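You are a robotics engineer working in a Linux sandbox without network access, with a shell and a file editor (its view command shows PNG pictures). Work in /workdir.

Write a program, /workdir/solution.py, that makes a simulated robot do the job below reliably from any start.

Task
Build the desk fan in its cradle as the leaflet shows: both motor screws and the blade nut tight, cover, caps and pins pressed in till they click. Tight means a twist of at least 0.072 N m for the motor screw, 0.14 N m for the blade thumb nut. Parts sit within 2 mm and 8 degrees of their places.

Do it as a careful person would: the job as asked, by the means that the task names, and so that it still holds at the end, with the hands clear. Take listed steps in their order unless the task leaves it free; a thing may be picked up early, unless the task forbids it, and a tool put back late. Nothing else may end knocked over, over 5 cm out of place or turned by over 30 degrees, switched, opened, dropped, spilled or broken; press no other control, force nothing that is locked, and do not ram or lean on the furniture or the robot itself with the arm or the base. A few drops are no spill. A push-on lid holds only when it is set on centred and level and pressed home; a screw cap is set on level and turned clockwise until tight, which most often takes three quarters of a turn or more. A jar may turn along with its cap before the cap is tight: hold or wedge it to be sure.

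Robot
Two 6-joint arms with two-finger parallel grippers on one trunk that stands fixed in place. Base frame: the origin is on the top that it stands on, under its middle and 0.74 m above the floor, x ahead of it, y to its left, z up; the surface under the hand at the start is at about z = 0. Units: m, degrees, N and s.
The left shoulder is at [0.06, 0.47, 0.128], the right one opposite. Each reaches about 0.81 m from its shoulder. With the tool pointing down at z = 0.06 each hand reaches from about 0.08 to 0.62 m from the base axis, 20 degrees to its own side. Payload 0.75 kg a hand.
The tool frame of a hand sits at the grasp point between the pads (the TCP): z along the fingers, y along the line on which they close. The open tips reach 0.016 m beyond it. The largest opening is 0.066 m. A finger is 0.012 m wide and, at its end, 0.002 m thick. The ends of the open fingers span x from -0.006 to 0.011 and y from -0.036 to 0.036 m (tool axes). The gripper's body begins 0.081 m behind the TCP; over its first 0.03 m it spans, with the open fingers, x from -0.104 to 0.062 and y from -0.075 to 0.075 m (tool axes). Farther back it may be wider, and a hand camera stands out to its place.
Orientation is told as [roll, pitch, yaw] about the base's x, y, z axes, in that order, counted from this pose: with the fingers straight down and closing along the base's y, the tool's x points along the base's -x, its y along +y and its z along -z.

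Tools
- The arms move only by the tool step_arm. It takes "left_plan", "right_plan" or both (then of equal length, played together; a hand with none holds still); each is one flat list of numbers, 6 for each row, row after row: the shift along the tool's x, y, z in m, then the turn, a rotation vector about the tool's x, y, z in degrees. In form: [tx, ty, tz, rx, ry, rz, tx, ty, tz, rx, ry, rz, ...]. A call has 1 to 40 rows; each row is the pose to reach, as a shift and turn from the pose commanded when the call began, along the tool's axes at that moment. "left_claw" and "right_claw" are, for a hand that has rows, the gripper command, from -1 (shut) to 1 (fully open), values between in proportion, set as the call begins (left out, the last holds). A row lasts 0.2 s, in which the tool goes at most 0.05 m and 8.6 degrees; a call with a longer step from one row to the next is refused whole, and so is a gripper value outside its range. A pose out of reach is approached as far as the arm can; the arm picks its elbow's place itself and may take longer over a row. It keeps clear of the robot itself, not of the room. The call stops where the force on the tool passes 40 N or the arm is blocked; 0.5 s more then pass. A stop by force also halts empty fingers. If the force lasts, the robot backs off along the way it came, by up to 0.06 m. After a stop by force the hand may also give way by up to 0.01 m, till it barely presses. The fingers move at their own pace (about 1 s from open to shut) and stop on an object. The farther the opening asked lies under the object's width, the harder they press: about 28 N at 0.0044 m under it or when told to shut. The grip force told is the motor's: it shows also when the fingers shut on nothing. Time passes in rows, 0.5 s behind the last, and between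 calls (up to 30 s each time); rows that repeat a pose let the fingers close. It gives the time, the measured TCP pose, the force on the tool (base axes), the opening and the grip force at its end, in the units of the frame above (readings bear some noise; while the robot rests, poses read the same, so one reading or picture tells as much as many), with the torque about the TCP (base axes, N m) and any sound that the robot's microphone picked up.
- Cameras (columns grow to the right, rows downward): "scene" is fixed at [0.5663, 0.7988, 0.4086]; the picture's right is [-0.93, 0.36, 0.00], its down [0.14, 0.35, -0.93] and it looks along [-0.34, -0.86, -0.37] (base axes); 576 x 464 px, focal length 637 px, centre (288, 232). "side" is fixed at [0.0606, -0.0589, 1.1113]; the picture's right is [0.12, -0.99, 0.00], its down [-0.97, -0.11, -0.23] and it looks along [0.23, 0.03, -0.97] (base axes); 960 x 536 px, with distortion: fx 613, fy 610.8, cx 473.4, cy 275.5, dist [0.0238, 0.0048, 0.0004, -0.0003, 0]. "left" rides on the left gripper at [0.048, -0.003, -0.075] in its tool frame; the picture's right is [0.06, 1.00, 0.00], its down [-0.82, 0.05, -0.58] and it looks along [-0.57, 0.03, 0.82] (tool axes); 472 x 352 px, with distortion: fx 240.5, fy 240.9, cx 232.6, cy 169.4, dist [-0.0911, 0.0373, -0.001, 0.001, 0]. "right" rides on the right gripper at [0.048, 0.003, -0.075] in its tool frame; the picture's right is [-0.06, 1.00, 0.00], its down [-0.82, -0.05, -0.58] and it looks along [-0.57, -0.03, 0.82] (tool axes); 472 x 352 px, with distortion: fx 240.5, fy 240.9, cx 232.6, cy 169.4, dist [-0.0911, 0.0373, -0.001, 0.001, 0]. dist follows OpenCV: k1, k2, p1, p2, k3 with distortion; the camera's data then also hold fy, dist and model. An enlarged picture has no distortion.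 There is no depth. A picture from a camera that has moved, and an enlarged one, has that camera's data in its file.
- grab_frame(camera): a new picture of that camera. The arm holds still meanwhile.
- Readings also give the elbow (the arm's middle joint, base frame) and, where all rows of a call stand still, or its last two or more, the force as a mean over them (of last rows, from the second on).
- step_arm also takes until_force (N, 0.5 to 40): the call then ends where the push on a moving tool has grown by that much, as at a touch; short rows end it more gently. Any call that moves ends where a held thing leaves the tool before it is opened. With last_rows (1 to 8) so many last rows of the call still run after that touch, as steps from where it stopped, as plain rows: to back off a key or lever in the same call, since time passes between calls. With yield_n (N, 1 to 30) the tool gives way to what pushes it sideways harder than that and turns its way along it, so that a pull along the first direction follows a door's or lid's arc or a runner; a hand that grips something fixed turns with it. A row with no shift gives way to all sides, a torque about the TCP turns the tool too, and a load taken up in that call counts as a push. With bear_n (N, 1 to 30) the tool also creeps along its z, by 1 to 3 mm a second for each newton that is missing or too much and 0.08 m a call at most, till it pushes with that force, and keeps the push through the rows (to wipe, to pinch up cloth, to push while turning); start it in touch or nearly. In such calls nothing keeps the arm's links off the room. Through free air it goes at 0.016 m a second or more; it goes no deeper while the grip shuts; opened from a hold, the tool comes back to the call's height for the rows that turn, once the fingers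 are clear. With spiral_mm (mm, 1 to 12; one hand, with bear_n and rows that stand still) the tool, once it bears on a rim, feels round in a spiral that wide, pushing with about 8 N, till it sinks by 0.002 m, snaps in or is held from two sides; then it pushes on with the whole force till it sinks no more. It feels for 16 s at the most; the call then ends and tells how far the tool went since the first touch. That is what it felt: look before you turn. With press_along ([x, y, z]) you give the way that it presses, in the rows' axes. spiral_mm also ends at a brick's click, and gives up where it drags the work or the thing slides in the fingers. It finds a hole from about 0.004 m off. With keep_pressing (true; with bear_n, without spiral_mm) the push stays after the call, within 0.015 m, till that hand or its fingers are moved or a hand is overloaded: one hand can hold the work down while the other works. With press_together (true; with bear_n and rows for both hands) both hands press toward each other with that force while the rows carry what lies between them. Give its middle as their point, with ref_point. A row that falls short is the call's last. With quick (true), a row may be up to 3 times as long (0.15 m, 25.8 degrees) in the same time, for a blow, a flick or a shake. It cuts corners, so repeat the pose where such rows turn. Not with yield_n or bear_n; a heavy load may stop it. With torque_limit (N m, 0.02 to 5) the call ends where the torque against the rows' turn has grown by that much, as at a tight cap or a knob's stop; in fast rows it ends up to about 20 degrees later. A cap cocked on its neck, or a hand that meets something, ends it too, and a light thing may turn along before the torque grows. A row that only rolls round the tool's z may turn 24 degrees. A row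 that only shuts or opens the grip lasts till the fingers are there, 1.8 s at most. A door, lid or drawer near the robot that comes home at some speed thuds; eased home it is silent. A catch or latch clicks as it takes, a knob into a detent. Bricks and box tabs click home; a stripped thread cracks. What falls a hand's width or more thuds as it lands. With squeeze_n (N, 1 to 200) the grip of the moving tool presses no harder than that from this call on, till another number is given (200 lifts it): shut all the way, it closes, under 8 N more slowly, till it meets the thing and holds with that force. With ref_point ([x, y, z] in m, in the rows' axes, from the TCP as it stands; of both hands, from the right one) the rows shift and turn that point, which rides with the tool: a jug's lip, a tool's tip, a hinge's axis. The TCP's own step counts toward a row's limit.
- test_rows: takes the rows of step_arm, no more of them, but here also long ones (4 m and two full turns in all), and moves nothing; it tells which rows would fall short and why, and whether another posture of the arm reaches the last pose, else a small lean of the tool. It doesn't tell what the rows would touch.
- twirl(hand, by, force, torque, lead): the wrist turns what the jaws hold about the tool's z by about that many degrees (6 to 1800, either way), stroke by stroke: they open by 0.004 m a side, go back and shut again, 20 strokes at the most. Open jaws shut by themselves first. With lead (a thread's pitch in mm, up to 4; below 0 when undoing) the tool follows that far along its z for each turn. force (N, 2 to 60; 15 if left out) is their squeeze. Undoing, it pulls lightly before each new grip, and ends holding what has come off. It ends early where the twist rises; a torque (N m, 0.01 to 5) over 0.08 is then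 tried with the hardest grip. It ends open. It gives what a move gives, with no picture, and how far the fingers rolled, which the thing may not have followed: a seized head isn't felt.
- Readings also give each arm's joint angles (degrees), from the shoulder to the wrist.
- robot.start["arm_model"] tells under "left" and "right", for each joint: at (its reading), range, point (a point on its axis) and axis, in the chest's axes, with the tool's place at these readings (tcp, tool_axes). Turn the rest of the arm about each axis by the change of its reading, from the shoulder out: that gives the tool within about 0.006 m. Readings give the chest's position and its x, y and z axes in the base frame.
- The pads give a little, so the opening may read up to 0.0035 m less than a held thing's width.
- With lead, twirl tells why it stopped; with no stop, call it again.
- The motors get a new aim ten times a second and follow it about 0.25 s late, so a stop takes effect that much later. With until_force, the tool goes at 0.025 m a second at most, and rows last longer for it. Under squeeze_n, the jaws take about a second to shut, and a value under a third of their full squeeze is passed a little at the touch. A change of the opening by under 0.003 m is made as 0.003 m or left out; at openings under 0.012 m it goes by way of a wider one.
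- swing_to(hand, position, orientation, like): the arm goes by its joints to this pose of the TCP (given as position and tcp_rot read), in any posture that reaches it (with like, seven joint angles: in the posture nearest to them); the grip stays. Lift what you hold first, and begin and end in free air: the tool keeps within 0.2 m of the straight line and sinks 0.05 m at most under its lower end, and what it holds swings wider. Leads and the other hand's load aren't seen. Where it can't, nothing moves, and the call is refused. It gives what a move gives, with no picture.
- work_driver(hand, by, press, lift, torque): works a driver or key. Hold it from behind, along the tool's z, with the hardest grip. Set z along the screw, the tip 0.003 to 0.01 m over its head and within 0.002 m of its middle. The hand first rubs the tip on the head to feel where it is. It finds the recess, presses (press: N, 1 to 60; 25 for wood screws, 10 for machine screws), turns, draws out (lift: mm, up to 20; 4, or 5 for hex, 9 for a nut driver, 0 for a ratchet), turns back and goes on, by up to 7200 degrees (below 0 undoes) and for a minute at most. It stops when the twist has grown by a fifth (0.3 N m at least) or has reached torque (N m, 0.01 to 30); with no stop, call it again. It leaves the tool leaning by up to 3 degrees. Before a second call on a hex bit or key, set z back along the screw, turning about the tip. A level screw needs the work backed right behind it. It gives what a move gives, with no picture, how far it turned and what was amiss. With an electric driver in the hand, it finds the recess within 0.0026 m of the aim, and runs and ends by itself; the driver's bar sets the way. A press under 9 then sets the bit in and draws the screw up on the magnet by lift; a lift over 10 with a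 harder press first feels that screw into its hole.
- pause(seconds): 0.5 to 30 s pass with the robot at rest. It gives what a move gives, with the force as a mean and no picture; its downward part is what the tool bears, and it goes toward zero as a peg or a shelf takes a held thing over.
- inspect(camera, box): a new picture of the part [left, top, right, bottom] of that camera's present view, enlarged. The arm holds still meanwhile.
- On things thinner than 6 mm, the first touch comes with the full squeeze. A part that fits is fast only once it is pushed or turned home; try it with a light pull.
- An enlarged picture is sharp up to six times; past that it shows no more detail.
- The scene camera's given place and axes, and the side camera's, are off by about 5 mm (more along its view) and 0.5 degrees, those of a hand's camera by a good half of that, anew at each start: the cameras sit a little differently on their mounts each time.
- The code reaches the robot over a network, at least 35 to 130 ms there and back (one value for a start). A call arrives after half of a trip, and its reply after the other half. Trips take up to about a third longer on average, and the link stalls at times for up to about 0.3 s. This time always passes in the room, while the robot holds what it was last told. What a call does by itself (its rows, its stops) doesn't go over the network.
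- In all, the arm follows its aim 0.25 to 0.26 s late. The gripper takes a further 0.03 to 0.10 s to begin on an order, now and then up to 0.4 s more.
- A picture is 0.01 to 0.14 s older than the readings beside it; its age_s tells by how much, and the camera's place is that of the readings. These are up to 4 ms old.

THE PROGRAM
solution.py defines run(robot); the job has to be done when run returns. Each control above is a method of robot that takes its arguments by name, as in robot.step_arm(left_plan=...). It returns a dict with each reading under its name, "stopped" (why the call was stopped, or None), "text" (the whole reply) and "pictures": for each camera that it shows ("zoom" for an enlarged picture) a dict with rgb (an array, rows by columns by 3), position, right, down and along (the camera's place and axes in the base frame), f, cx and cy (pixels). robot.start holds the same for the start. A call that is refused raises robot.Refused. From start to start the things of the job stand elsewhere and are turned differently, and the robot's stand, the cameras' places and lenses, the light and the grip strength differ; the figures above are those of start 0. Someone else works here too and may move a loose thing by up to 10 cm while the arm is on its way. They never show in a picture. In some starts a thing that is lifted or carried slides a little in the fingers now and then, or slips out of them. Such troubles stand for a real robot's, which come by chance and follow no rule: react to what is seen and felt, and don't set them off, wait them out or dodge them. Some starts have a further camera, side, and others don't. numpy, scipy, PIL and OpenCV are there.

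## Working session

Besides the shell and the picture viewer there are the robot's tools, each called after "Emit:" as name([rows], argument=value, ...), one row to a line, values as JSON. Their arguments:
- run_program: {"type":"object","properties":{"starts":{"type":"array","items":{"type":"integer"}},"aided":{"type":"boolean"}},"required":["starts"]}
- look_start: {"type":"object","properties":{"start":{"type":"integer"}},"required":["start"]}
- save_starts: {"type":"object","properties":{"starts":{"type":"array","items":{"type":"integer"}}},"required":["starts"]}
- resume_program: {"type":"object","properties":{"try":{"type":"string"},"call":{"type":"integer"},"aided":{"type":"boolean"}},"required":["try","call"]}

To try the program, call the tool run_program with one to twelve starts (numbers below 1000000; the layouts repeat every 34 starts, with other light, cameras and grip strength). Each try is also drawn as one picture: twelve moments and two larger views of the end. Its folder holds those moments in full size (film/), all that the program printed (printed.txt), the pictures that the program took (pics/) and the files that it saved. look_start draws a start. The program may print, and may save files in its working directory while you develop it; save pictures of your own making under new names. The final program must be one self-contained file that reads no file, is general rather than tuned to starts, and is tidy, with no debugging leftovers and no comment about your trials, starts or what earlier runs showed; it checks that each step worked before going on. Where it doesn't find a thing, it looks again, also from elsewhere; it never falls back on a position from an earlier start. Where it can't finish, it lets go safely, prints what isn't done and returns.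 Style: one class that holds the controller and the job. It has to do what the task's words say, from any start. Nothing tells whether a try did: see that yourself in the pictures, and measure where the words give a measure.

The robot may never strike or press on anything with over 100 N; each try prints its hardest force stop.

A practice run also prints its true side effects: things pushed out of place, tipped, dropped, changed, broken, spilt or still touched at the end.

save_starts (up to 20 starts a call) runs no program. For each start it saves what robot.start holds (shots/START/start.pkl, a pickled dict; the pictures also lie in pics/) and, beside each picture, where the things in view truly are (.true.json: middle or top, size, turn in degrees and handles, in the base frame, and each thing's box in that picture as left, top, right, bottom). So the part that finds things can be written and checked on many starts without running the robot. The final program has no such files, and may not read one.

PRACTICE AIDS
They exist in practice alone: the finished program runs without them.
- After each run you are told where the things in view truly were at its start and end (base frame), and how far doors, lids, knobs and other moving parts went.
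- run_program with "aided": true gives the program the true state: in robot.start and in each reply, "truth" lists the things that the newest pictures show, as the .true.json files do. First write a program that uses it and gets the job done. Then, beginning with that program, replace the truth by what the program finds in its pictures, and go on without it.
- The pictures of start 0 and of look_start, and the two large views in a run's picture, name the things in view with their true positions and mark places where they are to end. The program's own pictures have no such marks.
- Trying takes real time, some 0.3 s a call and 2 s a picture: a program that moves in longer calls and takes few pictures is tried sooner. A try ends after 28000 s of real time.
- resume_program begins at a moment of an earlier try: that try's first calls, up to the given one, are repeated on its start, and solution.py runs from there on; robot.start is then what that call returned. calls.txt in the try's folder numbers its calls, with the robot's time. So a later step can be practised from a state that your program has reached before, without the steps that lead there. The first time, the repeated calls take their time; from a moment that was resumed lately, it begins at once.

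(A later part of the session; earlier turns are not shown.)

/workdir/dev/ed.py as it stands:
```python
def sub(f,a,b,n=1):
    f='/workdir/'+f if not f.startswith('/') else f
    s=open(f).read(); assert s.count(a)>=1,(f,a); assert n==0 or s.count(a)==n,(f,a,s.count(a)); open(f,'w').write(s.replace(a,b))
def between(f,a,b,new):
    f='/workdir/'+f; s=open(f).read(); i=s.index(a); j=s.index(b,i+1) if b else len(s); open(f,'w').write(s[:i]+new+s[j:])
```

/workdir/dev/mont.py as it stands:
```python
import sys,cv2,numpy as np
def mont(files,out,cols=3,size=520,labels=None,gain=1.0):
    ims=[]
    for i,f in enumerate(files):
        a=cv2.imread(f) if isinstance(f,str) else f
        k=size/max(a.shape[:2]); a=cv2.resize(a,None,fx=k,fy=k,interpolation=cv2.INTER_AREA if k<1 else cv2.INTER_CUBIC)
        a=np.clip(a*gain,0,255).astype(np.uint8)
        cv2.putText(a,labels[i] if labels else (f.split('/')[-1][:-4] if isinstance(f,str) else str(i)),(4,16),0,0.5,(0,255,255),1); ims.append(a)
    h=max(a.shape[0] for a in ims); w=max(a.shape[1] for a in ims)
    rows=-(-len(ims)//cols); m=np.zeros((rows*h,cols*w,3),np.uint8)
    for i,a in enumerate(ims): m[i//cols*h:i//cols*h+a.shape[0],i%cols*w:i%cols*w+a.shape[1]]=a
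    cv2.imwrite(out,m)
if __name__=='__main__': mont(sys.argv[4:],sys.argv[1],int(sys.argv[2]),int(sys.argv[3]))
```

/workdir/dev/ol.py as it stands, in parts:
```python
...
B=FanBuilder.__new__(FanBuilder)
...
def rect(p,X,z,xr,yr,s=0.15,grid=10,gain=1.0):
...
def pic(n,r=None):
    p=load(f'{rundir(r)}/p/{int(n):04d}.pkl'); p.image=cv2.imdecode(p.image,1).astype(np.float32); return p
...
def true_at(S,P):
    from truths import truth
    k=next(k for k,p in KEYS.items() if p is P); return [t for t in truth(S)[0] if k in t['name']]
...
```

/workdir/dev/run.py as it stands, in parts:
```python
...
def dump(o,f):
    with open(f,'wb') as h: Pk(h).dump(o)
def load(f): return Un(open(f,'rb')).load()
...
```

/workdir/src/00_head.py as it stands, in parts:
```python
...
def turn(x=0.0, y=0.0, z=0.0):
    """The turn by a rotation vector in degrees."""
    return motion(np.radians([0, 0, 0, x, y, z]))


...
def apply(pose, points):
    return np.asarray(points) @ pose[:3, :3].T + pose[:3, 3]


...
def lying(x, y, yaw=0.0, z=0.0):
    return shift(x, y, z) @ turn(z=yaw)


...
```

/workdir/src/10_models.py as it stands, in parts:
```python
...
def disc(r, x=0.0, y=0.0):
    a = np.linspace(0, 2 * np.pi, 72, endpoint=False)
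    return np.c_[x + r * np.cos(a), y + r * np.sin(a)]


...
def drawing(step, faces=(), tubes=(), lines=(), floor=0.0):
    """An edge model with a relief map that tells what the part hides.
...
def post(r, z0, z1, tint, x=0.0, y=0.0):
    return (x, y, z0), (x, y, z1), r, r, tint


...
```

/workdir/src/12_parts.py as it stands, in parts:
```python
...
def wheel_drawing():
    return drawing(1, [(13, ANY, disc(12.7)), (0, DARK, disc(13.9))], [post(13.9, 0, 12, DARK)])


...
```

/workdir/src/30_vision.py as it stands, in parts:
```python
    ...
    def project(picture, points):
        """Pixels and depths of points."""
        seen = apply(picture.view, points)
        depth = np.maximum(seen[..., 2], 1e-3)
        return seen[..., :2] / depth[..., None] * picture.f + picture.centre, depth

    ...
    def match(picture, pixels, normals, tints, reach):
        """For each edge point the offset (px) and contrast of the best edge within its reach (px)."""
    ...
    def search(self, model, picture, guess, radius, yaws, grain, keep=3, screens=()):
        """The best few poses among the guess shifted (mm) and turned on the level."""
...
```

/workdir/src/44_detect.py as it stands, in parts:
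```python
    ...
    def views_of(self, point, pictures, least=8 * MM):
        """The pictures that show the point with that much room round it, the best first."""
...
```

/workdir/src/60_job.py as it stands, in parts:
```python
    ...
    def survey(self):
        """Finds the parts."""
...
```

```bash
cd /workdir; cat dev/ol.py; cat dev/see.py; W=150 dev/lt 065_start4 "999 1580s" 0 30; cd dev; python3 see.py 065_start2 3 480 1190 1307 1426 1541 1544 1873
```

```text
"""offline helpers for the world-frame code"""
import sys; sys.path.insert(0,'/workdir/dev')
import run
from run import *
from mont import mont
from scipy.spatial import cKDTree
import inspect as _i
B=FanBuilder.__new__(FanBuilder)
def ck(name):
    b=FanBuilder.__new__(FanBuilder); b.__dict__.update(pickle.load(open(f'/workdir/ck/{name}.pkl','rb'))[1]); return b
def defaults(fn): return {k:v.default for k,v in _i.signature(fn).parameters.items()}
def overlay(p,items,scale=1,gain=1.0,crop=None,screens=(),rad=14):
    im=cv2.resize(np.clip(p.image*gain,0,255).astype(np.uint8)[:,:,::-1],None,fx=scale,fy=scale,interpolation=cv2.INTER_CUBIC).copy(); al=[]
    for m,X in items:
        P,D,W=B.edges(m,X,p,screens)
        if not len(P): continue
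        u,n,s=B.outline(p,X,P,D); o,c=B.match(p,u,n,W,np.maximum(0.7e-3*s,1.5)); al.append(u)
        for a,oo,cc,ss in zip(u,o,c,s):
            ok=cc>2.5 and abs(oo)<3*np.hypot(.25,.08e-3*ss)
            cv2.circle(im,tuple(np.round(((a+.5)*scale-.5)*16).astype(int)),rad,(255,0,255) if ok else (0,0,255) if cc>2.5 else (0,255,255),-1,cv2.LINE_AA,4)
    if crop is not None and al:
        u=np.vstack(al)*scale; lo=np.maximum(u.min(0)-crop,0).astype(int); hi=(u.max(0)+crop).astype(int); im=im[lo[1]:hi[1],lo[0]:hi[0]]
    return im.copy()
def rgb(p,gain=1): return np.clip(p.image*gain,0,255).astype(np.uint8)[:,:,::-1].copy()
def refine(fn,par,free,views,reach=(1.5,1.0,0.7,0.5,0.5),slack=(30,30,30,8,8,8),sig=2.0):
    """views: list of [pictures, pose]; fits the parameters named in free together with the poses"""
    par=dict(par); p0=np.array([par[k] for k in free],float)
    for rc in reach:
        m=fn(**par); ms=[fn(**dict(par,**{k:par[k]+1e-3})) for k in free]
        H=np.eye(len(free))/sig**2; g=(p0-[par[k] for k in free])/sig**2
        for v in views:
            r=B.fit(m,v[0],v[1],slack,rc); v[1]=r.pose; v[2:]=[r]
            A=[];b=[];w=[]
            for p in v[0]:
                P,D,W=B.edges(m,v[1],p)
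                if not len(P): continue
                u,n,s=B.outline(p,v[1],P,D); o,c=B.match(p,u,n,W,np.maximum(rc*1e-3*s,1.5))
                cols=[]
                for m2 in ms:
                    P2,_,_=B.edges(m2,v[1],p); d,i=cKDTree(P2).query(P)
                    u2=B.project(p,apply(v[1],P2[i]))[0]; cols.append(np.where(d<2e-5,((u2-u)*n).sum(1)/s*1e6,0))
                for k in range(6):
                    e=np.zeros(6); e[k]=1e-6; u2=B.project(p,apply(v[1]@motion(e),P))[0]; cols.append(((u2-u)*n).sum(1)/s*1e6)
                A.append(np.array(cols).T); b.append(o/s*1e3); nz=np.hypot(.25/s*1e3,.08)
                w.append(np.clip((c-1)/4,0,1)*np.clip(1-(o/s*1e3/np.maximum(rc,4*nz))**2,0,1)**2/(3*nz)**2)
            if not A: continue
            A=np.vstack(A);b=np.concatenate(b);w=np.concatenate(w); N=A.T@(A*w[:,None]); r=A.T@(w*b); k=len(free)
            N[k:,k:]+=np.diag(1/(np.array(slack)*np.r_[1,1,1,[17.45]*3])**2)
            S=N[:k,k:]@np.linalg.inv(N[k:,k:]); H+=N[:k,:k]-S@N[k:,:k]; g=g+r[:k]-S@r[k:]
        d=np.linalg.solve(H,g)
        for k,x in zip(free,d): par[k]+=float(x)
    sd=np.sqrt(np.diag(np.linalg.inv(H)))
    print(', '.join(f'{k}={par[k]:.2f}({s:.2f})' for k,s in zip(free,sd)),'| share',[round(float(v[2].share),2) for v in views])
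    return par
def unpack(p): p.image=p.image.astype(np.float32); return p
def closeups(name,starts=(0,5)):
    return [(t,unpack(p)) for S in starts for t,p in pickle.load(open(f'/workdir/data/close{S}.pkl','rb')) if name in t['name']]
def survey(S): return [unpack(p) for p in pickle.load(open(f'/workdir/data/sv{S}.pkl','rb'))]
def rect(p,X,z,xr,yr,s=0.15,grid=10,gain=1.0):
    xs=np.arange(xr[0],xr[1],s); ys=np.arange(yr[1],yr[0],-s)
    G=np.stack(np.meshgrid(xs,ys),-1); P=np.concatenate([G,np.full(G.shape[:2]+(1,),z)],-1)/1000
    u=B.project(p,apply(X,P))[0].astype(np.float32)
    im=np.clip(cv2.remap(p.image,u,None,cv2.INTER_CUBIC)[:,:,::-1]*gain,0,255).astype(np.uint8).copy(); o=im.copy()
    if grid:
        for x in np.arange(np.ceil(xr[0]/grid)*grid,xr[1],grid):
            i=int(round((x-xr[0])/s)); cv2.line(o,(i,0),(i,len(ys)),(0,0,255),1); [cv2.putText(m,'%g'%x,(i+2,len(ys)-4),0,0.4,(0,255,255)) for m in(im,o)]
        for y in np.arange(np.ceil(yr[0]/grid)*grid,yr[1],grid):
            i=int(round((yr[1]-y)/s)); cv2.line(o,(0,i),(len(xs),i),(0,0,255),1); [cv2.putText(m,'%g'%y,(2,i-2),0,0.4,(0,255,255)) for m in(im,o)]
    return cv2.addWeighted(im,0.75,o,0.25,0)
def ray(p,u):
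    C=inverse(p.view); return C[:3,3],unit(C[:3,:3]@np.r_[(np.array(u)-p.centre)/p.f,1])
def tri(*obs):
    A=np.zeros((3,3)); b=np.zeros(3)
    for p,u in obs:
        o,d=ray(p,u); M=np.eye(3)-np.outer(d,d); A+=M; b+=M@o
    return np.linalg.solve(A,b)
def bp(p,u,z):
    o,d=ray(p,u); return o+d*(z-o[2])/d[2]
def ck(name):
    b=FanBuilder.__new__(FanBuilder); b.__dict__.update(load(f'/workdir/ck/{name}.pkl')[1]); return b
def rundir(r=None): return sorted(glob.glob(f'/workdir/runs/{r or ""}*'))[-1]
def pic(n,r=None):
    p=load(f'{rundir(r)}/p/{int(n):04d}.pkl'); p.image=cv2.imdecode(p.image,1).astype(np.float32); return p
def shown(p,gain=1.2,raw=False):
    im=rgb(p,gain)
    if not raw:
        for n,(r,sc,g) in p.fits.items():
            o=overlay(p,[(MODELS[n],r.pose)],gain=gain,screens=sc,rad=28); m=(o!=rgb(p,gain)).any(2); im[m]=o[m]
    return im
def world(S):
    """an offline builder on a saved start, with the things from the truth"""
    from truths import truth
    st=pickle.load(open(f'/workdir/shots/{S}/start.pkl','rb')); b=FanBuilder(SimpleNamespace(start=st)); off=truth(S)[1]
    for a in b.arms:
        a.errors[:2]=-off[:2]-(-.293,.02); a.base,a.zeros,a.mount=b.geometry(a,a.errors); a.read=PARKED*(a.side,1,1,1,1,1)
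    b.note_stands(); run.START=S; things_from_truth(b); return b
KEYS=dict(housing=HOUSING,eared=MOTOR,rotor=ROTOR,nut=NUT,pack=BATTERY,board=BOARD,cover=COVER,wheel=WHEEL,guard=GUARD,pin=PIN,hub=HUB)
def true_at(S,P):
    from truths import truth
    k=next(k for k,p in KEYS.items() if p is P); return [t for t in truth(S)[0] if k in t['name']]
DATA=(0,5,7,10,12,18,21,1,6,9)
def mosaic(P,z,xr=(-330,420),yr=(-600,600),cell=2.0):
    xs=np.arange(xr[1],xr[0],-cell); ys=np.arange(yr[1],yr[0],-cell)
    G=np.stack(np.meshgrid(xs,ys,indexing='ij'),-1); Q=np.concatenate([G,np.full(G.shape[:2]+(1,),z)],-1)*MM
    out=np.zeros(G.shape[:2]+(3,),np.uint8); best=np.zeros(G.shape[:2])
    for p in P:
        u,d=B.project(p,Q); h,w=p.image.shape[:2]; C=inverse(p.view)[:3,3]
        ok=(u[...,0]>1)&(u[...,1]>1)&(u[...,0]<w-2)&(u[...,1]<h-2)&(d>.02)
        ok[ok]=~B.behind_fingers(p,Q[ok]); v=ok*unit(C-Q)[...,2]
        im=cv2.remap(cv2.GaussianBlur(p.image,(0,0),max(.3,cell*MM*p.f/C[2]*.35)),u.astype(np.float32),None,cv2.INTER_LINEAR); m=v>best; out[m]=np.clip(im[m][:,::-1],0,255); best[m]=v[m]
    return out,lambda x,y:(int(round((yr[1]-y)/cell)),int(round((xr[1]-x)/cell)))
def draw_blocks(im,px,blocks,col=(0,0,255)):
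    for x,y,yaw,a,b_,r,top in blocks:
        Q=apply(lying(x,y,yaw),np.c_[oblong(-a,a,-b_,b_,r),np.zeros(76)]); cv2.polylines(im,[np.array([px(*q[:2]) for q in Q],np.int32)],True,col,1)
def surveyed(S):
    b=world(S); b.things=b.things[:1]; b.blocks={k:v for k,v in b.blocks.items() if not k[-1].isdigit() or 'driver' in k}; P=survey(S)
    Q=[p for p in P if inverse(p.view)[0,3]>0.02 and abs(inverse(p.view)[1,3])<.33]; b.note_leaflet(Q); return b,P
def staged(S):
    """offline builder with the leaflet and the pins as they were seen"""
    b=world(S); P=survey(S); b.note_leaflet([p for p in P if inverse(p.view)[0,3]>0.02 and abs(inverse(p.view)[1,3])<.33])
    f=f'/workdir/data/pinposes{S}.pkl'
    if not os.path.exists(f):
        if os.path.exists(f'/workdir/data/pins{S}.pkl'): X=[(t['w'],B.pin_seen([unpack(p) for p in ps[:2]],t['w'],9)) for t,ps in pickle.load(open(f'/workdir/data/pins{S}.pkl','rb'))]
        else: X=[(t['w'],B.pin_fits(b.views_of(t['w'],P)[0],t['w'],4,[(t['w'][2]/MM,t['tilt'])])[0].pose) for t in true_at(S,PIN)]
        pickle.dump([x if x is None else shift(*w-apply(x,(0,0,.016)))@x for w,x in X],open(f,'wb'))
    for t,X in zip([t for t in b.things if t.part is PIN],pickle.load(open(f,'rb'))):
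        if X is not None: b.note_thing(t,X)
    return b
def why(b,t,grasps=None,n=2):
    rows=[]
    for a in b.arms:
        for k,g in enumerate(grasps or b.grasps(t)):
            T=t.pose@g; Q=[posture(a.base,X) for X in (T,T@shift(z=-.05),raised(T,.025))]
            if any(q is None for q in Q): continue
            w=t.part.width+t.part.spare; body,fing=(x.min()/MM for x in b.clearance(a,Q,w,None,[t.name],True))
            rows.append((min(body-8,fing+.5),body,fing,a,Q,w,k,180-tilt(T)))
    out=[]
    for m,body,fing,a,Q,w,k,tl in sorted(rows,key=lambda r:-r[0])[:n]:
        c,r=b.balls(a,Q,w,None); nb=len(BODY); names=[x for x in b.blocks if x!=t.name]
        G=np.array([(b.gaps(c,blocks=b.blocks[x])-r).min(0) for x in names])
        out.append(f'{a.name[0]}{k} lean {tl:.0f} body {body:.0f} {names[G[:,1:nb].min(1).argmin()]} fing {fing:.1f} {names[G[:,nb:].min(1).argmin()]}')
    return f'{len(rows)} reach; '+' | '.join(out)
"""see.py RUN cols size n1 n2 a-b ... : montage of recorded pictures with their fits (suffix r: raw)"""
from ol import *
r=sys.argv[1] if sys.argv[1]!='.' else None; N=sorted(int(f[:-4]) for f in os.listdir(rundir(r)+'/p')); ims=[];L=[]
for a in sys.argv[4:]:
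    raw=a.endswith('r'); a=a.rstrip('r'); lo,hi=map(int,a.split('-')) if '-' in a else (int(a),)*2
    for n in N:
        if lo<=n<=hi: p=pic(n,r); ims.append(shown(p,raw=raw)); L.append(f'{n} '+' '.join(f'{k} {v[0].share:.2f}' for k,v in p.fits.items()))
mont(ims,'/workdir/v/a.png',int(sys.argv[2]),int(sys.argv[3]),L)
[999 1580s] examine [-46.56 -105.28 12.07] -> None
[1003 1593s] examine [133.52 -24.17 11.55] -> None
[1124 1711s] examine [9.86 -345.05 4.99] -> [10.21 -345.11 5. ] tilt 80 share 0.92 ex 0.70 n 143 moved
[1124 1711s] >> pick push pin 14 right lean 40 at [8.7 -329.42 2.22]
[1127 1719s] locate push pin 14 True share 0.89 ex 0.70 n 93 moved [0.6 -0.31 2.01 -0.53 0.04 0. ] ERR [0.5 -2. 1. ]
[1129 1720s] locate push pin 14 True share 0.87 ex 0.73 n 82 moved [0.87 0.25 1.11 0.13 0.02 0. ] ERR [0.4 -2.9 1.1]
[1131 1722s] settle 0.84
[1132 1724s] settle 0.89
[1135 1727s] check_load push pin w 0.0115 share 0.92 ex 0.63 n 55 moved [0.28 -0.68 0.52 -0.83 -0.13 -0. ] ERR [0. -3. 1.9]
[1135 1727s] >> insert push pin [-58.55 -29.51 53.01 -0.12 -0.09 -149.9 ]
[1137 1734s] check_load push pin w 0.0115 share 0.95 ex 0.70 n 58 moved [-0.03 -0.85 -0.54 -0.94 0.17 -0. ] ERR [-1.2 0.8 2.7]
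[1139 1735s] check_load push pin w 0.0115 share 0.88 ex 0.61 n 53 moved [0.16 -0.3 0.81 -0.11 0.29 -0. ] ERR [-0.1 1. 3.9]
[1147 1743s] settle 0.10
[1150 1748s] lower 3.9 off [2.04 -0.54 3.91 -1.13 -0.19 -0.64] xy [-2.03 -0.55]
[1162 1768s] settle 0.60
[1168 1776s] TEXT heard: snap
[1168 1776s] press [1.5, 0.3, -1.0, -1.6, -4.8, -7.4]
[1170 1780s] thumb push pin 14 True
[1170 1780s] >> pick push pin 15 right lean 40 at [-89.41 -162.4 2.22]
[1173 1784s] locate push pin 15 True share 0.92 ex 0.61 n 101 moved [0.39 0.09 1.23 -0.33 0.07 -0. ] ERR [-1.3 -1.2 0.6]
[1175 1786s] locate push pin 15 True share 0.94 ex 0.70 n 90 moved [0.44 -0.14 -0.02 -0.3 -0.32 0. ] ERR [-1.2 -1.2 0.3]
[1176 1787s] settle 0.40
[1180 1792s] settle 1.73
[1183 1795s] check_load push pin w 0.0115 share 0.93 ex 0.65 n 56 moved [1.38 -1.1 1.06 -1.55 -1.14 0. ] ERR [-2.7 -1.2 0.6]
[1183 1795s] >> insert push pin [57.85 -29.3 52.87 -0.12 -0.02 -89.9 ]
[1185 1802s] check_load push pin w 0.0115 share 0.95 ex 0.65 n 57 moved [1.3 -1.26 1.12 -1.79 -0.81 0. ] ERR [-0.8 0.3 3.3]
[1187 1803s] check_load push pin w 0.0115 share 0.95 ex 0.63 n 57 moved [1.28 -1.07 1.11 -1.47 -0.79 0. ] ERR [-0.6 0.6 3.3]
[1194 1810s] settle 0.35
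[1197 1815s] lower 3.5 off [1.16 -0.67 3.45 0.56 -0.04 0.68] xy [-0.66 -1.15]
[1205 1828s] settle 0.78
[1210 1835s] TEXT heard: snap
```

View /workdir/v/a.png

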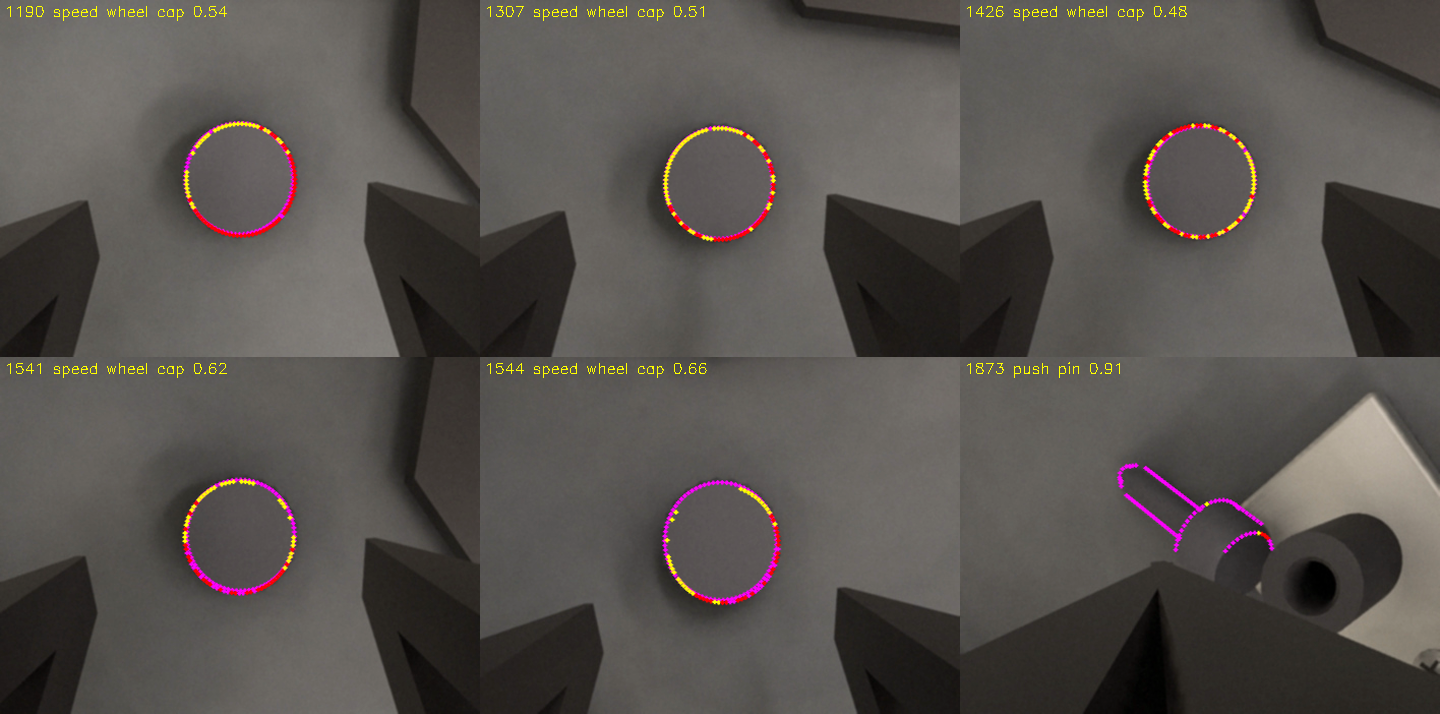

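```bash
cd /workdir; dev/py <<'E'
import re,glob
rows=[]
for d in sorted(glob.glob('/workdir/runs/06[2-5]*')):
    for l in open(d+'/log.txt'):
        m=re.match(r'\[(\d+) .*\] (locate|check_load) speed wheel cap',l)
        if m and os.path.exists(f'{d}/p/{int(m[1]):04d}.pkl'): rows.append((os.path.basename(d),int(m[1]),m[2],re.search(r'share \S+ (ex \S+)?',l)[0] if 'share' in l else ''))
for r in rows: print(r)
pickle.dump(rows,open('/workdir/data/wheelrows.pkl','wb'))
ims=[];L=[]
for r in [r for r in rows if r[2]=='locate'][::3][:12]:
    p=pic(r[1],r[0]); f=p.fits['speed wheel cap'][0]; u=B.project(p,apply(f.pose,(0,0,.007))); c=u[0].astype(int); h=int(.021*p.f/u[1])
    im=p.image[max(c[1]-h,0):c[1]+h,max(c[0]-h,0):c[0]+h]; im=(im-im.mean())*2.5+128
    ims.append(cv2.resize(np.clip(im,0,255).astype(np.uint8)[:,:,::-1],(330,330),interpolation=cv2.INTER_CUBIC)); L.append(f'{r[0]} {r[1]} {r[3]}')
mont(ims,'/workdir/v/a.png',4,330,L)
E
```

```text
('062_start5', 780, 'locate', 'share 0.73 ')
('062_start5', 782, 'locate', 'share 0.72 ')
('062_start5', 787, 'check_load', 'share 0.98 ')
('062_start5', 789, 'check_load', 'share 0.91 ')
('062_start5', 792, 'check_load', 'share 0.92 ')
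('063_start10', 1048, 'locate', 'share 0.75 ')
('063_start10', 1050, 'locate', 'share 0.78 ')
('063_start10', 1058, 'check_load', 'share 0.90 ')
('063_start10', 1060, 'check_load', 'share 0.79 ')
('063_start10', 1063, 'check_load', 'share 0.85 ')
('063_start7', 783, 'locate', 'share 0.67 ')
('063_start7', 785, 'locate', 'share 0.70 ')
('063_start7', 791, 'check_load', 'share 0.95 ')
('063_start7', 793, 'check_load', 'share 0.94 ')
('063_start7', 796, 'check_load', 'share 0.96 ')
('064_start12', 708, 'locate', 'share 0.79 ')
('064_start12', 710, 'locate', 'share 0.78 ')
('064_start12', 715, 'check_load', 'share 0.97 ')
('064_start12', 717, 'check_load', 'share 0.90 ')
('064_start12', 720, 'check_load', 'share 0.91 ')
('064_start21', 711, 'locate', 'share 0.74 ')
('064_start21', 713, 'locate', 'share 0.83 ')
('064_start21', 718, 'check_load', 'share 0.92 ')
('064_start21', 720, 'check_load', 'share 0.89 ')
('064_start21', 723, 'check_load', 'share 0.87 ')
('064_start23', 795, 'locate', 'share 0.74 ')
('064_start23', 797, 'locate', 'share 0.76 ')
('064_start23', 803, 'check_load', 'share 0.95 ')
('064_start23', 805, 'check_load', 'share 0.91 ')
('064_start23', 808, 'check_load', 'share 0.85 ')
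('065_start1', 800, 'locate', 'share 0.71 ex 0.59')
('065_start1', 802, 'locate', 'share 0.69 ex 0.59')
('065_start1', 807, 'check_load', 'share 0.96 ex 0.75')
('065_start1', 809, 'check_load', 'share 0.94 ex 0.71')
('065_start1', 812, 'check_load', 'share 0.96 ex 0.76')
('065_start18', 830, 'locate', 'share 0.64 ex 0.42')
('065_start18', 832, 'locate', 'share 0.76 ex 0.52')
('065_start18', 838, 'check_load', 'share 0.85 ex 0.60')
('065_start18', 840, 'check_load', 'share 0.85 ex 0.60')
('065_start18', 843, 'check_load', 'share 0.85 ex 0.60')
('065_start2', 1044, 'locate', 'share 0.16 ex 0.09')
('065_start2', 1046, 'locate', 'share 0.13 ex 0.08')
('065_start2', 1190, 'locate', 'share 0.54 ex 0.50')
('065_start2', 1307, 'locate', 'share 0.51 ex 0.50')
('065_start2', 1426, 'locate', 'share 0.48 ex 0.47')
('065_start2', 1541, 'locate', 'share 0.62 ex 0.54')
('065_start2', 1544, 'locate', 'share 0.66 ex 0.59')
('065_start2', 1546, 'locate', 'share 0.62 ex 0.61')
('065_start2', 1552, 'check_load', 'share 0.84 ex 0.65')
('065_start2', 1555, 'check_load', 'share 0.79 ex 0.39')
('065_start2', 1558, 'check_load', 'share 0.88 ex 0.43')
('065_start3', 830, 'locate', 'share 0.86 ex 0.54')
('065_start3', 832, 'locate', 'share 0.82 ex 0.58')
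('065_start3', 837, 'check_load', 'share 0.90 ex 0.75')
('065_start3', 839, 'check_load', 'share 0.87 ex 0.68')
('065_start3', 842, 'check_load', 'share 0.91 ex 0.70')
('065_start4', 774, 'locate', 'share 0.80 ex 0.45')
('065_start4', 776, 'locate', 'share 0.72 ex 0.50')
('065_start4', 786, 'check_load', 'share 0.89 ex 0.67')
('065_start4', 788, 'check_load', 'share 0.87 ex 0.59')
('065_start4', 791, 'check_load', 'share 0.87 ex 0.63')Traceback (most recent call last):
  File "/workdir/dev/_t.py", line 12, in <module>
    p=pic(r[1],r[0]); f=p.fits['speed wheel cap'][0]; u=B.project(p,apply(f.pose,(0,0,.007))); c=u[0].astype(int); h=int(.021*p.f/u[1])
  File "/workdir/dev/ol.py", line 83, in pic
    p=load(f'{rundir(r)}/p/{int(n):04d}.pkl'); p.image=cv2.imdecode(p.image,1).astype(np.float32); return p
  File "/workdir/dev/run.py", line 53, in load
    def load(f): return Un(open(f,'rb')).load()
                           ~~~~^^^^^^^^
FileNotFoundError: [Errno 2] No such file or directory: '/workdir/runs/065_start18/p/0800.pkl'
```

View /workdir/v/a.png

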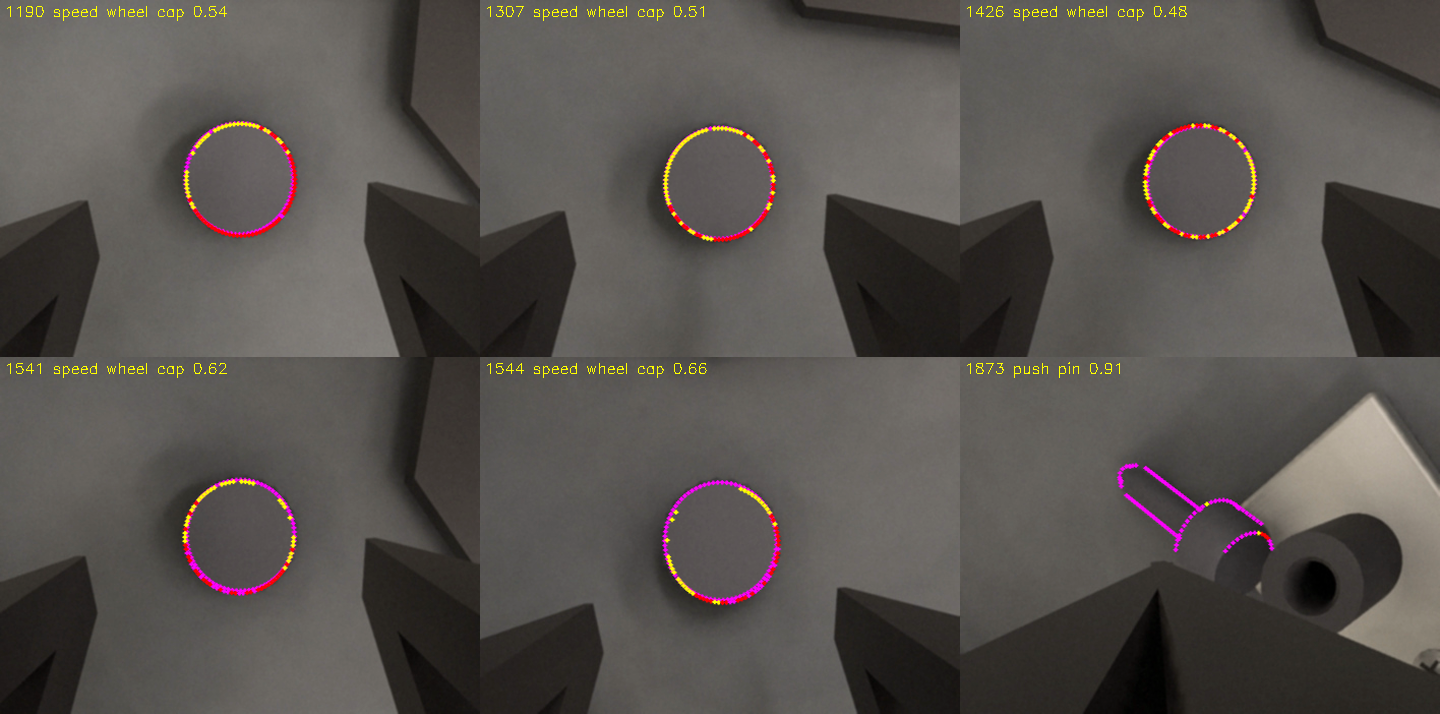

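```bash
cd /workdir; sed -i "s#^def rundir(r=None): .*#def rundir(r=None): return f'/workdir/runs/{r}' if r and os.path.isdir(f'/workdir/runs/{r}') else sorted(glob.glob(f'/workdir/runs/{r or \"\"}*'))[-1]#" dev/ol.py; dev/py <<'E'
rows=pickle.load(open('/workdir/data/wheelrows.pkl','rb'))
ims=[];L=[]
for r in [r for r in rows if r[2]=='locate' and r[1] not in (1044,1046)][::3][:8]:
    p=pic(r[1],r[0]); f=p.fits['speed wheel cap'][0]; u=B.project(p,apply(f.pose,(0,0,.007))); c=u[0].astype(int); h=int(.021*p.f/u[1])
    im=p.image[max(c[1]-h,0):c[1]+h,max(c[0]-h,0):c[0]+h]; im=(im-im.mean())*2.5+128
    ims.append(cv2.resize(np.clip(im,0,255).astype(np.uint8)[:,:,::-1],(300,300),interpolation=cv2.INTER_CUBIC)); L.append(f'{r[0]} {r[1]} {r[3]}')
mont(ims,'/workdir/v/a.png',4,300,L)
E
```

```text
(no output)
```

View /workdir/v/a.png

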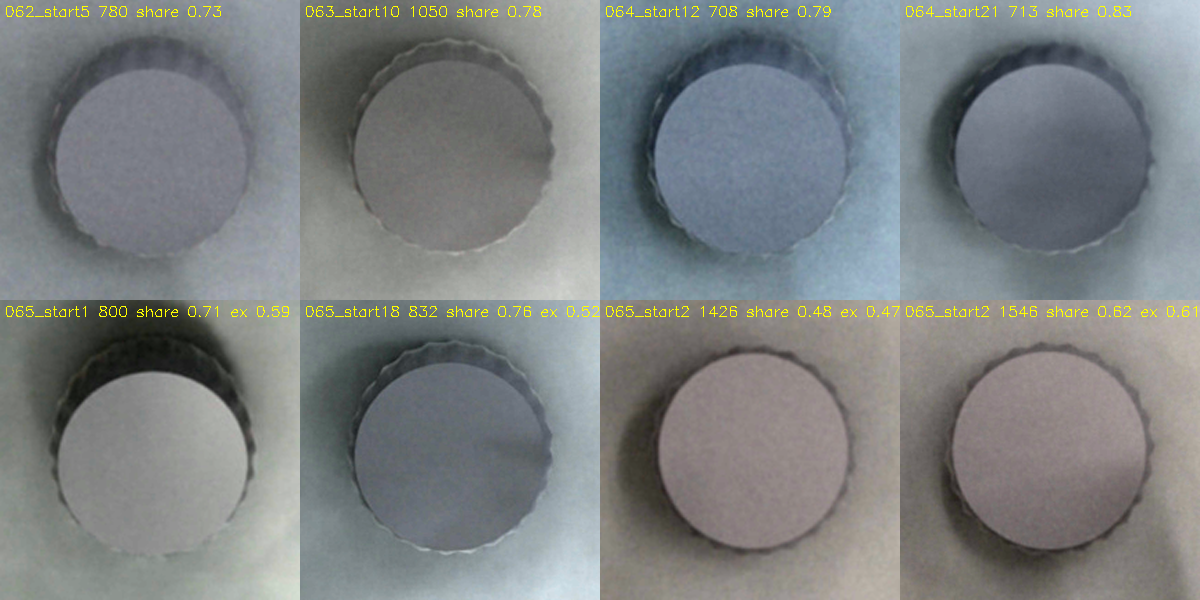

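```bash
cd /workdir; dev/py <<'E'
rows=pickle.load(open('/workdir/data/wheelrows.pkl','rb'))
ms={'old':WHEEL.model,
 'hide':drawing(1, [(13, ANY, disc(12.7)), (10, None, disc(13.9)), (0, DARK, disc(13.9))], [post(13.9, 0, 12, DARK)]),
 'hide2':drawing(1, [(13, ANY, disc(12.7)), (10, None, disc(14.2)), (0, ANY, disc(14.1))], [post(13.9, 0, 11, ANY)]),
}
for kind in ('locate','check_load'):
  out={k:[] for k in ms}
  for r in [r for r in rows if r[2]==kind]:
    p=pic(r[1],r[0]); f,sc,pr=p.fits['speed wheel cap']
    for k,m in ms.items():
        g=B.fit(m,[p],f.pose,(2,2,1.5,.4,.4,.01) if kind=='locate' else (2,2,1.5,3,3,.01),2,sc,pr); out[k].append((g.share,g.exact,g.count))
  for k in ms: a=np.array(out[k]); print(kind,k,'share',np.sort(a[:,0])[[0,1,2,3,4,len(a)//2]],'ex',np.sort(a[:,1])[[0,1,2,3,4,len(a)//2]],'n',np.sort(a[:,2])[[0,1,2,3,len(a)//2]])
E
```

```text
locate old share [0.23 0.25 0.48 0.51 0.56 0.72] ex [0.13 0.13 0.39 0.42 0.44 0.52] n [ 32.59  35.25  80.    80.1  109.87]
locate hide share [0.25 0.29 0.71 0.71 0.71 0.83] ex [0.13 0.16 0.43 0.47 0.48 0.56] n [ 32.35  35.04  80.    80.   109.43]
locate hide2 share [0.39 0.39 0.75 0.8  0.83 0.91] ex [0.19 0.2  0.51 0.52 0.52 0.63] n [ 41.87  51.99  80.    82.   108.81]
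check_load old share [0.78 0.81 0.81 0.81 0.82 0.87] ex [0.39 0.4  0.44 0.53 0.56 0.63] n [ 85.    89.69  93.    95.   108.56]
check_load hide share [0.82 0.84 0.84 0.85 0.85 0.89] ex [0.46 0.48 0.49 0.54 0.56 0.65] n [ 61.    70.    82.    86.   108.49]
check_load hide2 share [0.8  0.86 0.86 0.86 0.88 0.94] ex [0.43 0.47 0.48 0.5  0.52 0.63] n [ 63.    64.    70.    73.54 108.73]
```

```bash
cd /workdir/dev; python3 - <<'E'
from ed import *
sub('src/12_parts.py',"return drawing(1, [(13, ANY, disc(12.7)), (0, DARK, disc(13.9))], [post(13.9, 0, 12, DARK)])","return drawing(1, [(13, ANY, disc(12.7)), (10, None, disc(14.2)), (0, ANY, disc(14.1))], [post(13.9, 0, 11, ANY)])")
E
cd ..; for r in 064_start12 064_start21 064_start23 065_start1 065_start2 065_start3 065_start4 065_start18; do echo == $r; awk '/===== battery$/,/===== speed board/' runs/$r/log.txt | awk '/>> insert/{f=1} f' | grep "lower\|locate battery\|TROUBLE\|>> insert\|>> pick" | sed 's/^[^]]*] //; s/  */ /g; s/share.*moved//' | cut -c1-130; done
```

```text
== 064_start12
>> insert battery [ -30.12 -71.42 45.95 -0.03 0.39 -179.82]
TROUBLE stopped in row 10 (right hand): the held thing left the tool; the commanded pose is now the measured one
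locate battery 6 True  [ 0.28 1.65 0.26 0.49 -0.87 -14.21] ERR [-0.9 0. 0.4]
>> pick battery 6 right lean 0 at [-128.94 70.03 0.44]
locate battery 6 True  [ 0.66 -0.88 -0.13 0.15 -0.13 0.01] ERR [ 0.1 -0.4 0.3]
locate battery 6 True  [-0.24 0.03 -0.32 -0.02 -0.07 0.01] ERR [-0.2 -0.5 0.1]
>> insert battery [ -30.12 -71.42 45.95 -0.03 0.39 -179.82]
lower 0.1 off [ 0.46 -0.45 0.05 -0.08 -0.01 0.12] xy [-0.46 0.45]
locate battery 6 True  [-1.37 -0.76 -1.28 -0.27 -0.35 0.04] ERR [ 0.1 -0.3 0.2]
== 064_start21
>> insert battery [ -30.34 -72.85 46.32 -0.11 0.51 -179.68]
lower -0.4 off [-0.71 0.73 -0.45 0.31 -0.14 -0.11] xy [ 0.71 -0.73]
locate battery 6 True  [ 1.73 0.31 -1.19 -1.1 -0.62 -0.16] ERR [-1. -0.4 -0.3]
== 064_start23
>> insert battery [-29.42 -72.15 46.14 0.24 0.05 0.25]
lower -0.3 off [ 0.86 -0.11 -0.32 0.08 -0.13 -0.09] xy [ 0.86 -0.11]
locate battery 6 True  [ 0.83 0.3 -0.09 -0.18 -0.3 0.08] ERR [0.8 0.1 0.4]
== 065_start1
>> insert battery [-31.22 -71.54 46.2 0.19 -0.18 -0.2 ]
lower 2.6 off [ 0.08 0.75 2.62 0.31 -0.23 0.07] xy [0.08 0.75]
locate battery 6 True  [-1.5 0.31 0.26 -0.39 5.88 -0.23] ERR [ 0.6 -0.7 -0.6]
TROUBLE the battery doesn't sit at its place
locate battery 6 True  [ 0.51 0.21 0.03 -0.27 -0.31 -0.01] ERR [ 0.1 -0.4 -0.6]
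>> pick battery 6 right lean 5 at [-32.77 -70.46 49.46]
locate battery 6 True  [-0.18 -0.09 -0.11 0.2 0.12 0.03] ERR [ 0.9 -0.5 -0.7]
locate battery 6 True  [-0.11 -0.1 0.22 0.02 0.25 0.02] ERR [ 0.8 -0.6 -0.4]
>> insert battery [ -31.1 -71.78 46.57 0.14 -0.03 -179.97]
lower -0.7 off [ 0.15 1.19 -0.67 0.43 0.05 0.21] xy [-0.15 -1.2 ]
locate battery 6 True  [ 0.88 0.26 -0.55 -0.99 -0.79 0.17] ERR [-1.2 -0.3 0.1]
== 065_start2
>> insert battery [-30.56 -71.82 45.82 0.28 -0.15 0.02]
lower 2.4 off [ 0.03 0.36 2.37 0.32 -0.03 -0.07] xy [0.02 0.36]
locate battery 6 True  [-1.55 -0.46 0.6 -0.56 5.78 -0.04] ERR [ 0.3 -0.4 -0.3]
TROUBLE the battery doesn't sit at its place
locate battery 6 True  [-0.31 0.23 0.02 0.1 -0.15 -0.05] ERR [ 0. -0.2 -0.2]
>> pick battery 6 right lean 5 at [-32.84 -72.17 49.8 ]
locate battery 6 True  [ 0.4 -0.17 -0.06 0.01 0.1 0.06] ERR [ 0.4 -0.3 -0.3]
locate battery 6 True  [-0.27 0.01 -0.07 -0.11 0.22 0. ] ERR [ 0.2 -0.3 -0.3]
>> insert battery [-31.13 -72.7 46.65 -0.26 0.06 179.99]
lower -0.6 off [-0.37 1.45 -0.61 0.18 0. 0.11] xy [ 0.38 -1.46]
locate battery 6 True  [-0.11 0.12 -0.4 -0.91 -0.57 0.03] ERR [-1. -0.4 0.4]
== 065_start3
>> insert battery [-30.87 -72.54 45.75 0.26 0.06 0.19]
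lower 1.6 off [-0.61 -0.09 1.62 0.14 0.95 -0.34] xy [-0.6 -0.08]
locate battery 6 True  [-1.04 0.12 0.15 0.73 3.98 0.05] ERR [ 0.4 -0.7 -0.5]
TROUBLE the battery doesn't sit at its place
TROUBLE out of the left arm's reach
locate battery 6 True  [-0.35 -0.07 0.09 -0.46 0.24 0.04] ERR [ 0.1 -0.7 -0.4]
>> pick battery 6 right lean 4 at [-31.8 -72.72 49.63]
locate battery 6 True  [-0.94 0.38 -0.18 -0.08 0.01 4.95] ERR [ 0.2 -0.1 -0.5]
locate battery 6 True  [-0.12 -0.1 -0.04 -0.18 0.21 -0.01] ERR [ 0.1 -0.2 -0.4]
>> insert battery [-30.15 -72.68 47.76 -0.81 0.89 0.16]
lower 2.6 off [ 0.33 0.98 2.61 0.13 -0.12 0.21] xy [0.33 0.99]
locate battery 6 True  [-1.03 -0.44 0.4 0.33 5.93 -0.22] ERR [ 0.6 0.6 -0.1]
TROUBLE the battery doesn't sit at its place
locate battery 6 True  [ 0.06 -0.03 -0.59 0.02 -0.69 -0.03] ERR [ 0.5 0.6 -0.7]
>> pick battery 6 right lean 5 at [-31.35 -72.42 49.34]
locate battery 6 True  [-0.6 0.06 -0.04 0.07 0.19 0.02] ERR [ 0.9 0.6 -0.7]
locate battery 6 True  [-0.06 -0.03 0.3 -0.13 0.32 0.02] ERR [ 0.9 0.6 -0.4]
>> insert battery [-30.5 -72.28 46.99 0.02 0.02 0.06]
lower -0.5 off [ 0.71 -1.25 -0.48 -0.3 0.08 -0.14] xy [ 0.71 -1.25]
locate battery 6 True  [-0.09 -0.48 0.13 0.48 -0.3 0.18] ERR [ 0.3 -0.2 0.4]
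== 065_start4
>> insert battery [-30.89 -72.97 46.5 0.27 -0.05 0.08]
lower -0.5 off [-0.05 0.55 -0.49 0.14 0.24 0.15] xy [-0.06 0.55]
locate battery 6 True  [-0.49 -1.07 0.19 0.1 0.11 -0.02] ERR [-0.2 -0. 0.4]
== 065_start18
>> insert battery [-30.25 -72.88 46.06 0.31 -0.06 0.17]
lower -0.1 off [-0.24 -0.24 -0.1 -0.11 0.04 -0.01] xy [-0.24 -0.24]
locate battery 6 True  [ 0.67 -0.93 -0.16 0.01 -0.14 -0.19] ERR [-0.6 -0.3 0.1]
```

```bash
cd /workdir; grep -n "locate housing" runs/065_start4/log.txt | sed -n 1,30p | cut -c1-60 | tr '\n' ';' | sed 's/locate housing 1 True share//g'; dev/py <<'E'
import re
ims=[]
for r in ('065_start4','065_start18'):
    L=open(f'/workdir/runs/{r}/log.txt').read().split('===== battery\n')[1].split('=====')[0]
    ns=[int(m) for m in re.findall(r'\[(\d+) [^\]]*\] locate housing',L)]
    for n in (ns[0],):
        p=pic(n,r); X=p.fits['housing'][0].pose; ims.append(rect(p,X,46,(-75,75),(-105,-35),0.15,10,1.3))
    L=open(f'/workdir/runs/{r}/log.txt').read().split('===== housing\n')[1].split('=====')[0]
    n=[int(m) for m in re.findall(r'\[(\d+) [^\]]*\] locate housing',L)][-1]
    p=pic(n,r); X=p.fits['housing'][0].pose; ims.append(rect(p,X,46,(-75,75),(-105,-35),0.15,10,1.3))
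cv2.imwrite('/workdir/v/a.png',np.vstack(ims[1::2]))
E
```

```text
34:[244 422s 347r]  0.95 ex 0.66 ;35:[246 424s 348r]  0.91 ex 0.65 ;44:[273 456s 366r]  0.88 ex 0.56 ;55:[293 482s 382r]  0.89 ex 0.53 ;57:[296 484s 384r]  0.89 ex 0.51 ;61:[315 503s 395r]  0.81 ex 0.43 ;121:[482 741s 566r]  0.88 ex 0.57;129:[497 765s 580r] locate housing 1 False share 0.39 ex 0.3;131:[500 767s 582r]  0.62 ex 0.37;135:[516 785s 595r]  0.90 ex 0.64;146:[533 809s 605r]  1.00 ex 0.74;148:[536 811s 606r]  1.00 ex 0.66;200:[646 962s 694r] locate housing 1 False share 0.43 ex 0.2;202:[649 964s 695r]  0.74 ex 0.30;206:[667 982s 704r]  0.90 ex 0.58;218:[685 1012s 716r]  0.89 ex 0.6;220:[688 1013s 718r]  0.89 ex 0.5;224:[704 1029s 727r]  0.90 ex 0.5;228:[721 1046s 734r]  0.88 ex 0.5;231:[726 1060s 738r]  0.89 ex 0.5;257:[789 1146s 769r]  0.87 ex 0.6;259:[792 1148s 771r]  0.79 ex 0.5;268:[816 1179s 783r]  0.99 ex 0.6;281:[848 1218s 806r] locate housing 1 False share 0.00 ex 0.;
```

View /workdir/v/a.png

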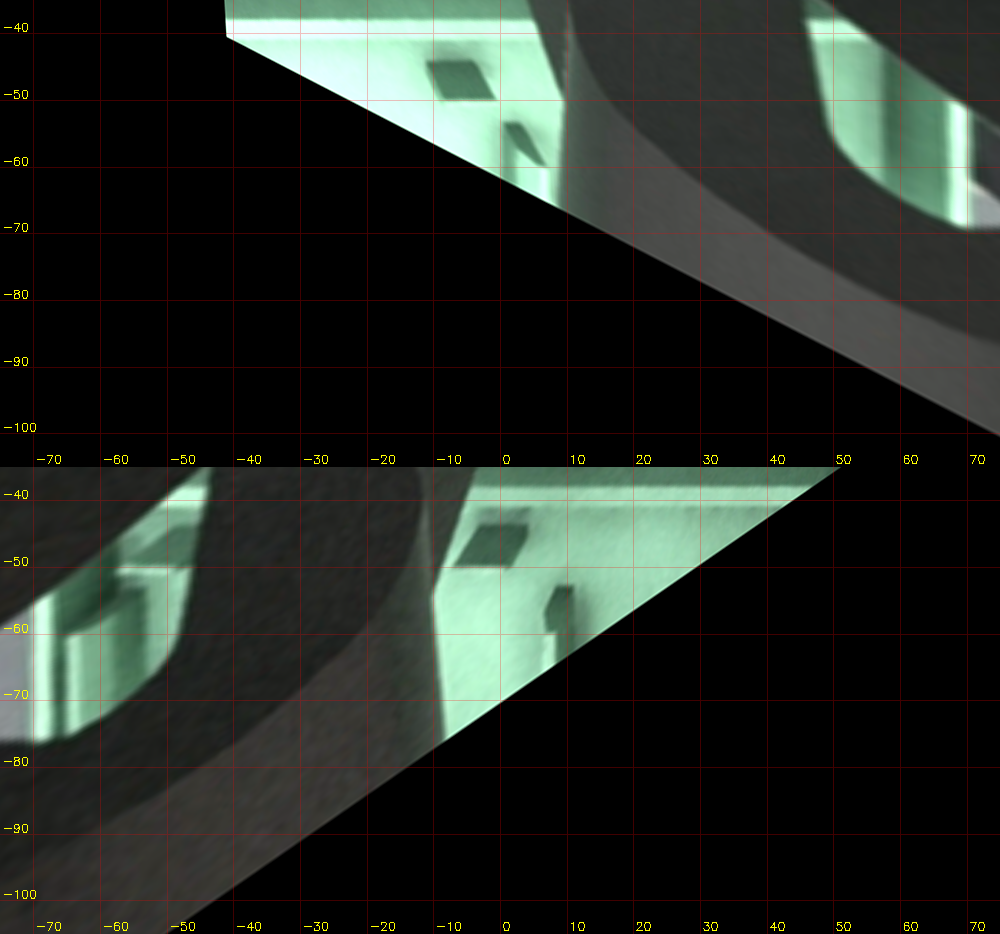

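```bash
cd /workdir; dev/py <<'E'
ims=[]
for n in (497,482):
    p=pic(n,'065_start4'); X=p.fits['housing'][0].pose
P=survey(5); b,_=None,None
h=true_at(5,HOUSING)[0]; B.blocks={}; 
for S in (5,7):
    P=survey(S); h=true_at(S,HOUSING)[0]; X=lying(*h['w'][:2],h['yaw'])
    best=None
    for X0 in (X,X@turn(z=180),X@turn(z=90),X@turn(z=-90)):
      for p in B.views_of(apply(X0,(-.03,-.07,.046)),P,.04)[:1]:
        f=B.fit(HOUSING.model,[p],X0,(5,5,1,.5,.5,3),3)
        if best is None or f.count>best[0].count: best=(f,p)
    ims.append(rect(best[1],best[0].pose,46,(-75,25),(-102,-40),0.1,5,1.0)[:, :1000])
cv2.imwrite('/workdir/v/a.png',cv2.resize(np.hstack(ims),None,fx=.8,fy=.8))
E
```

```text
(no output)
```

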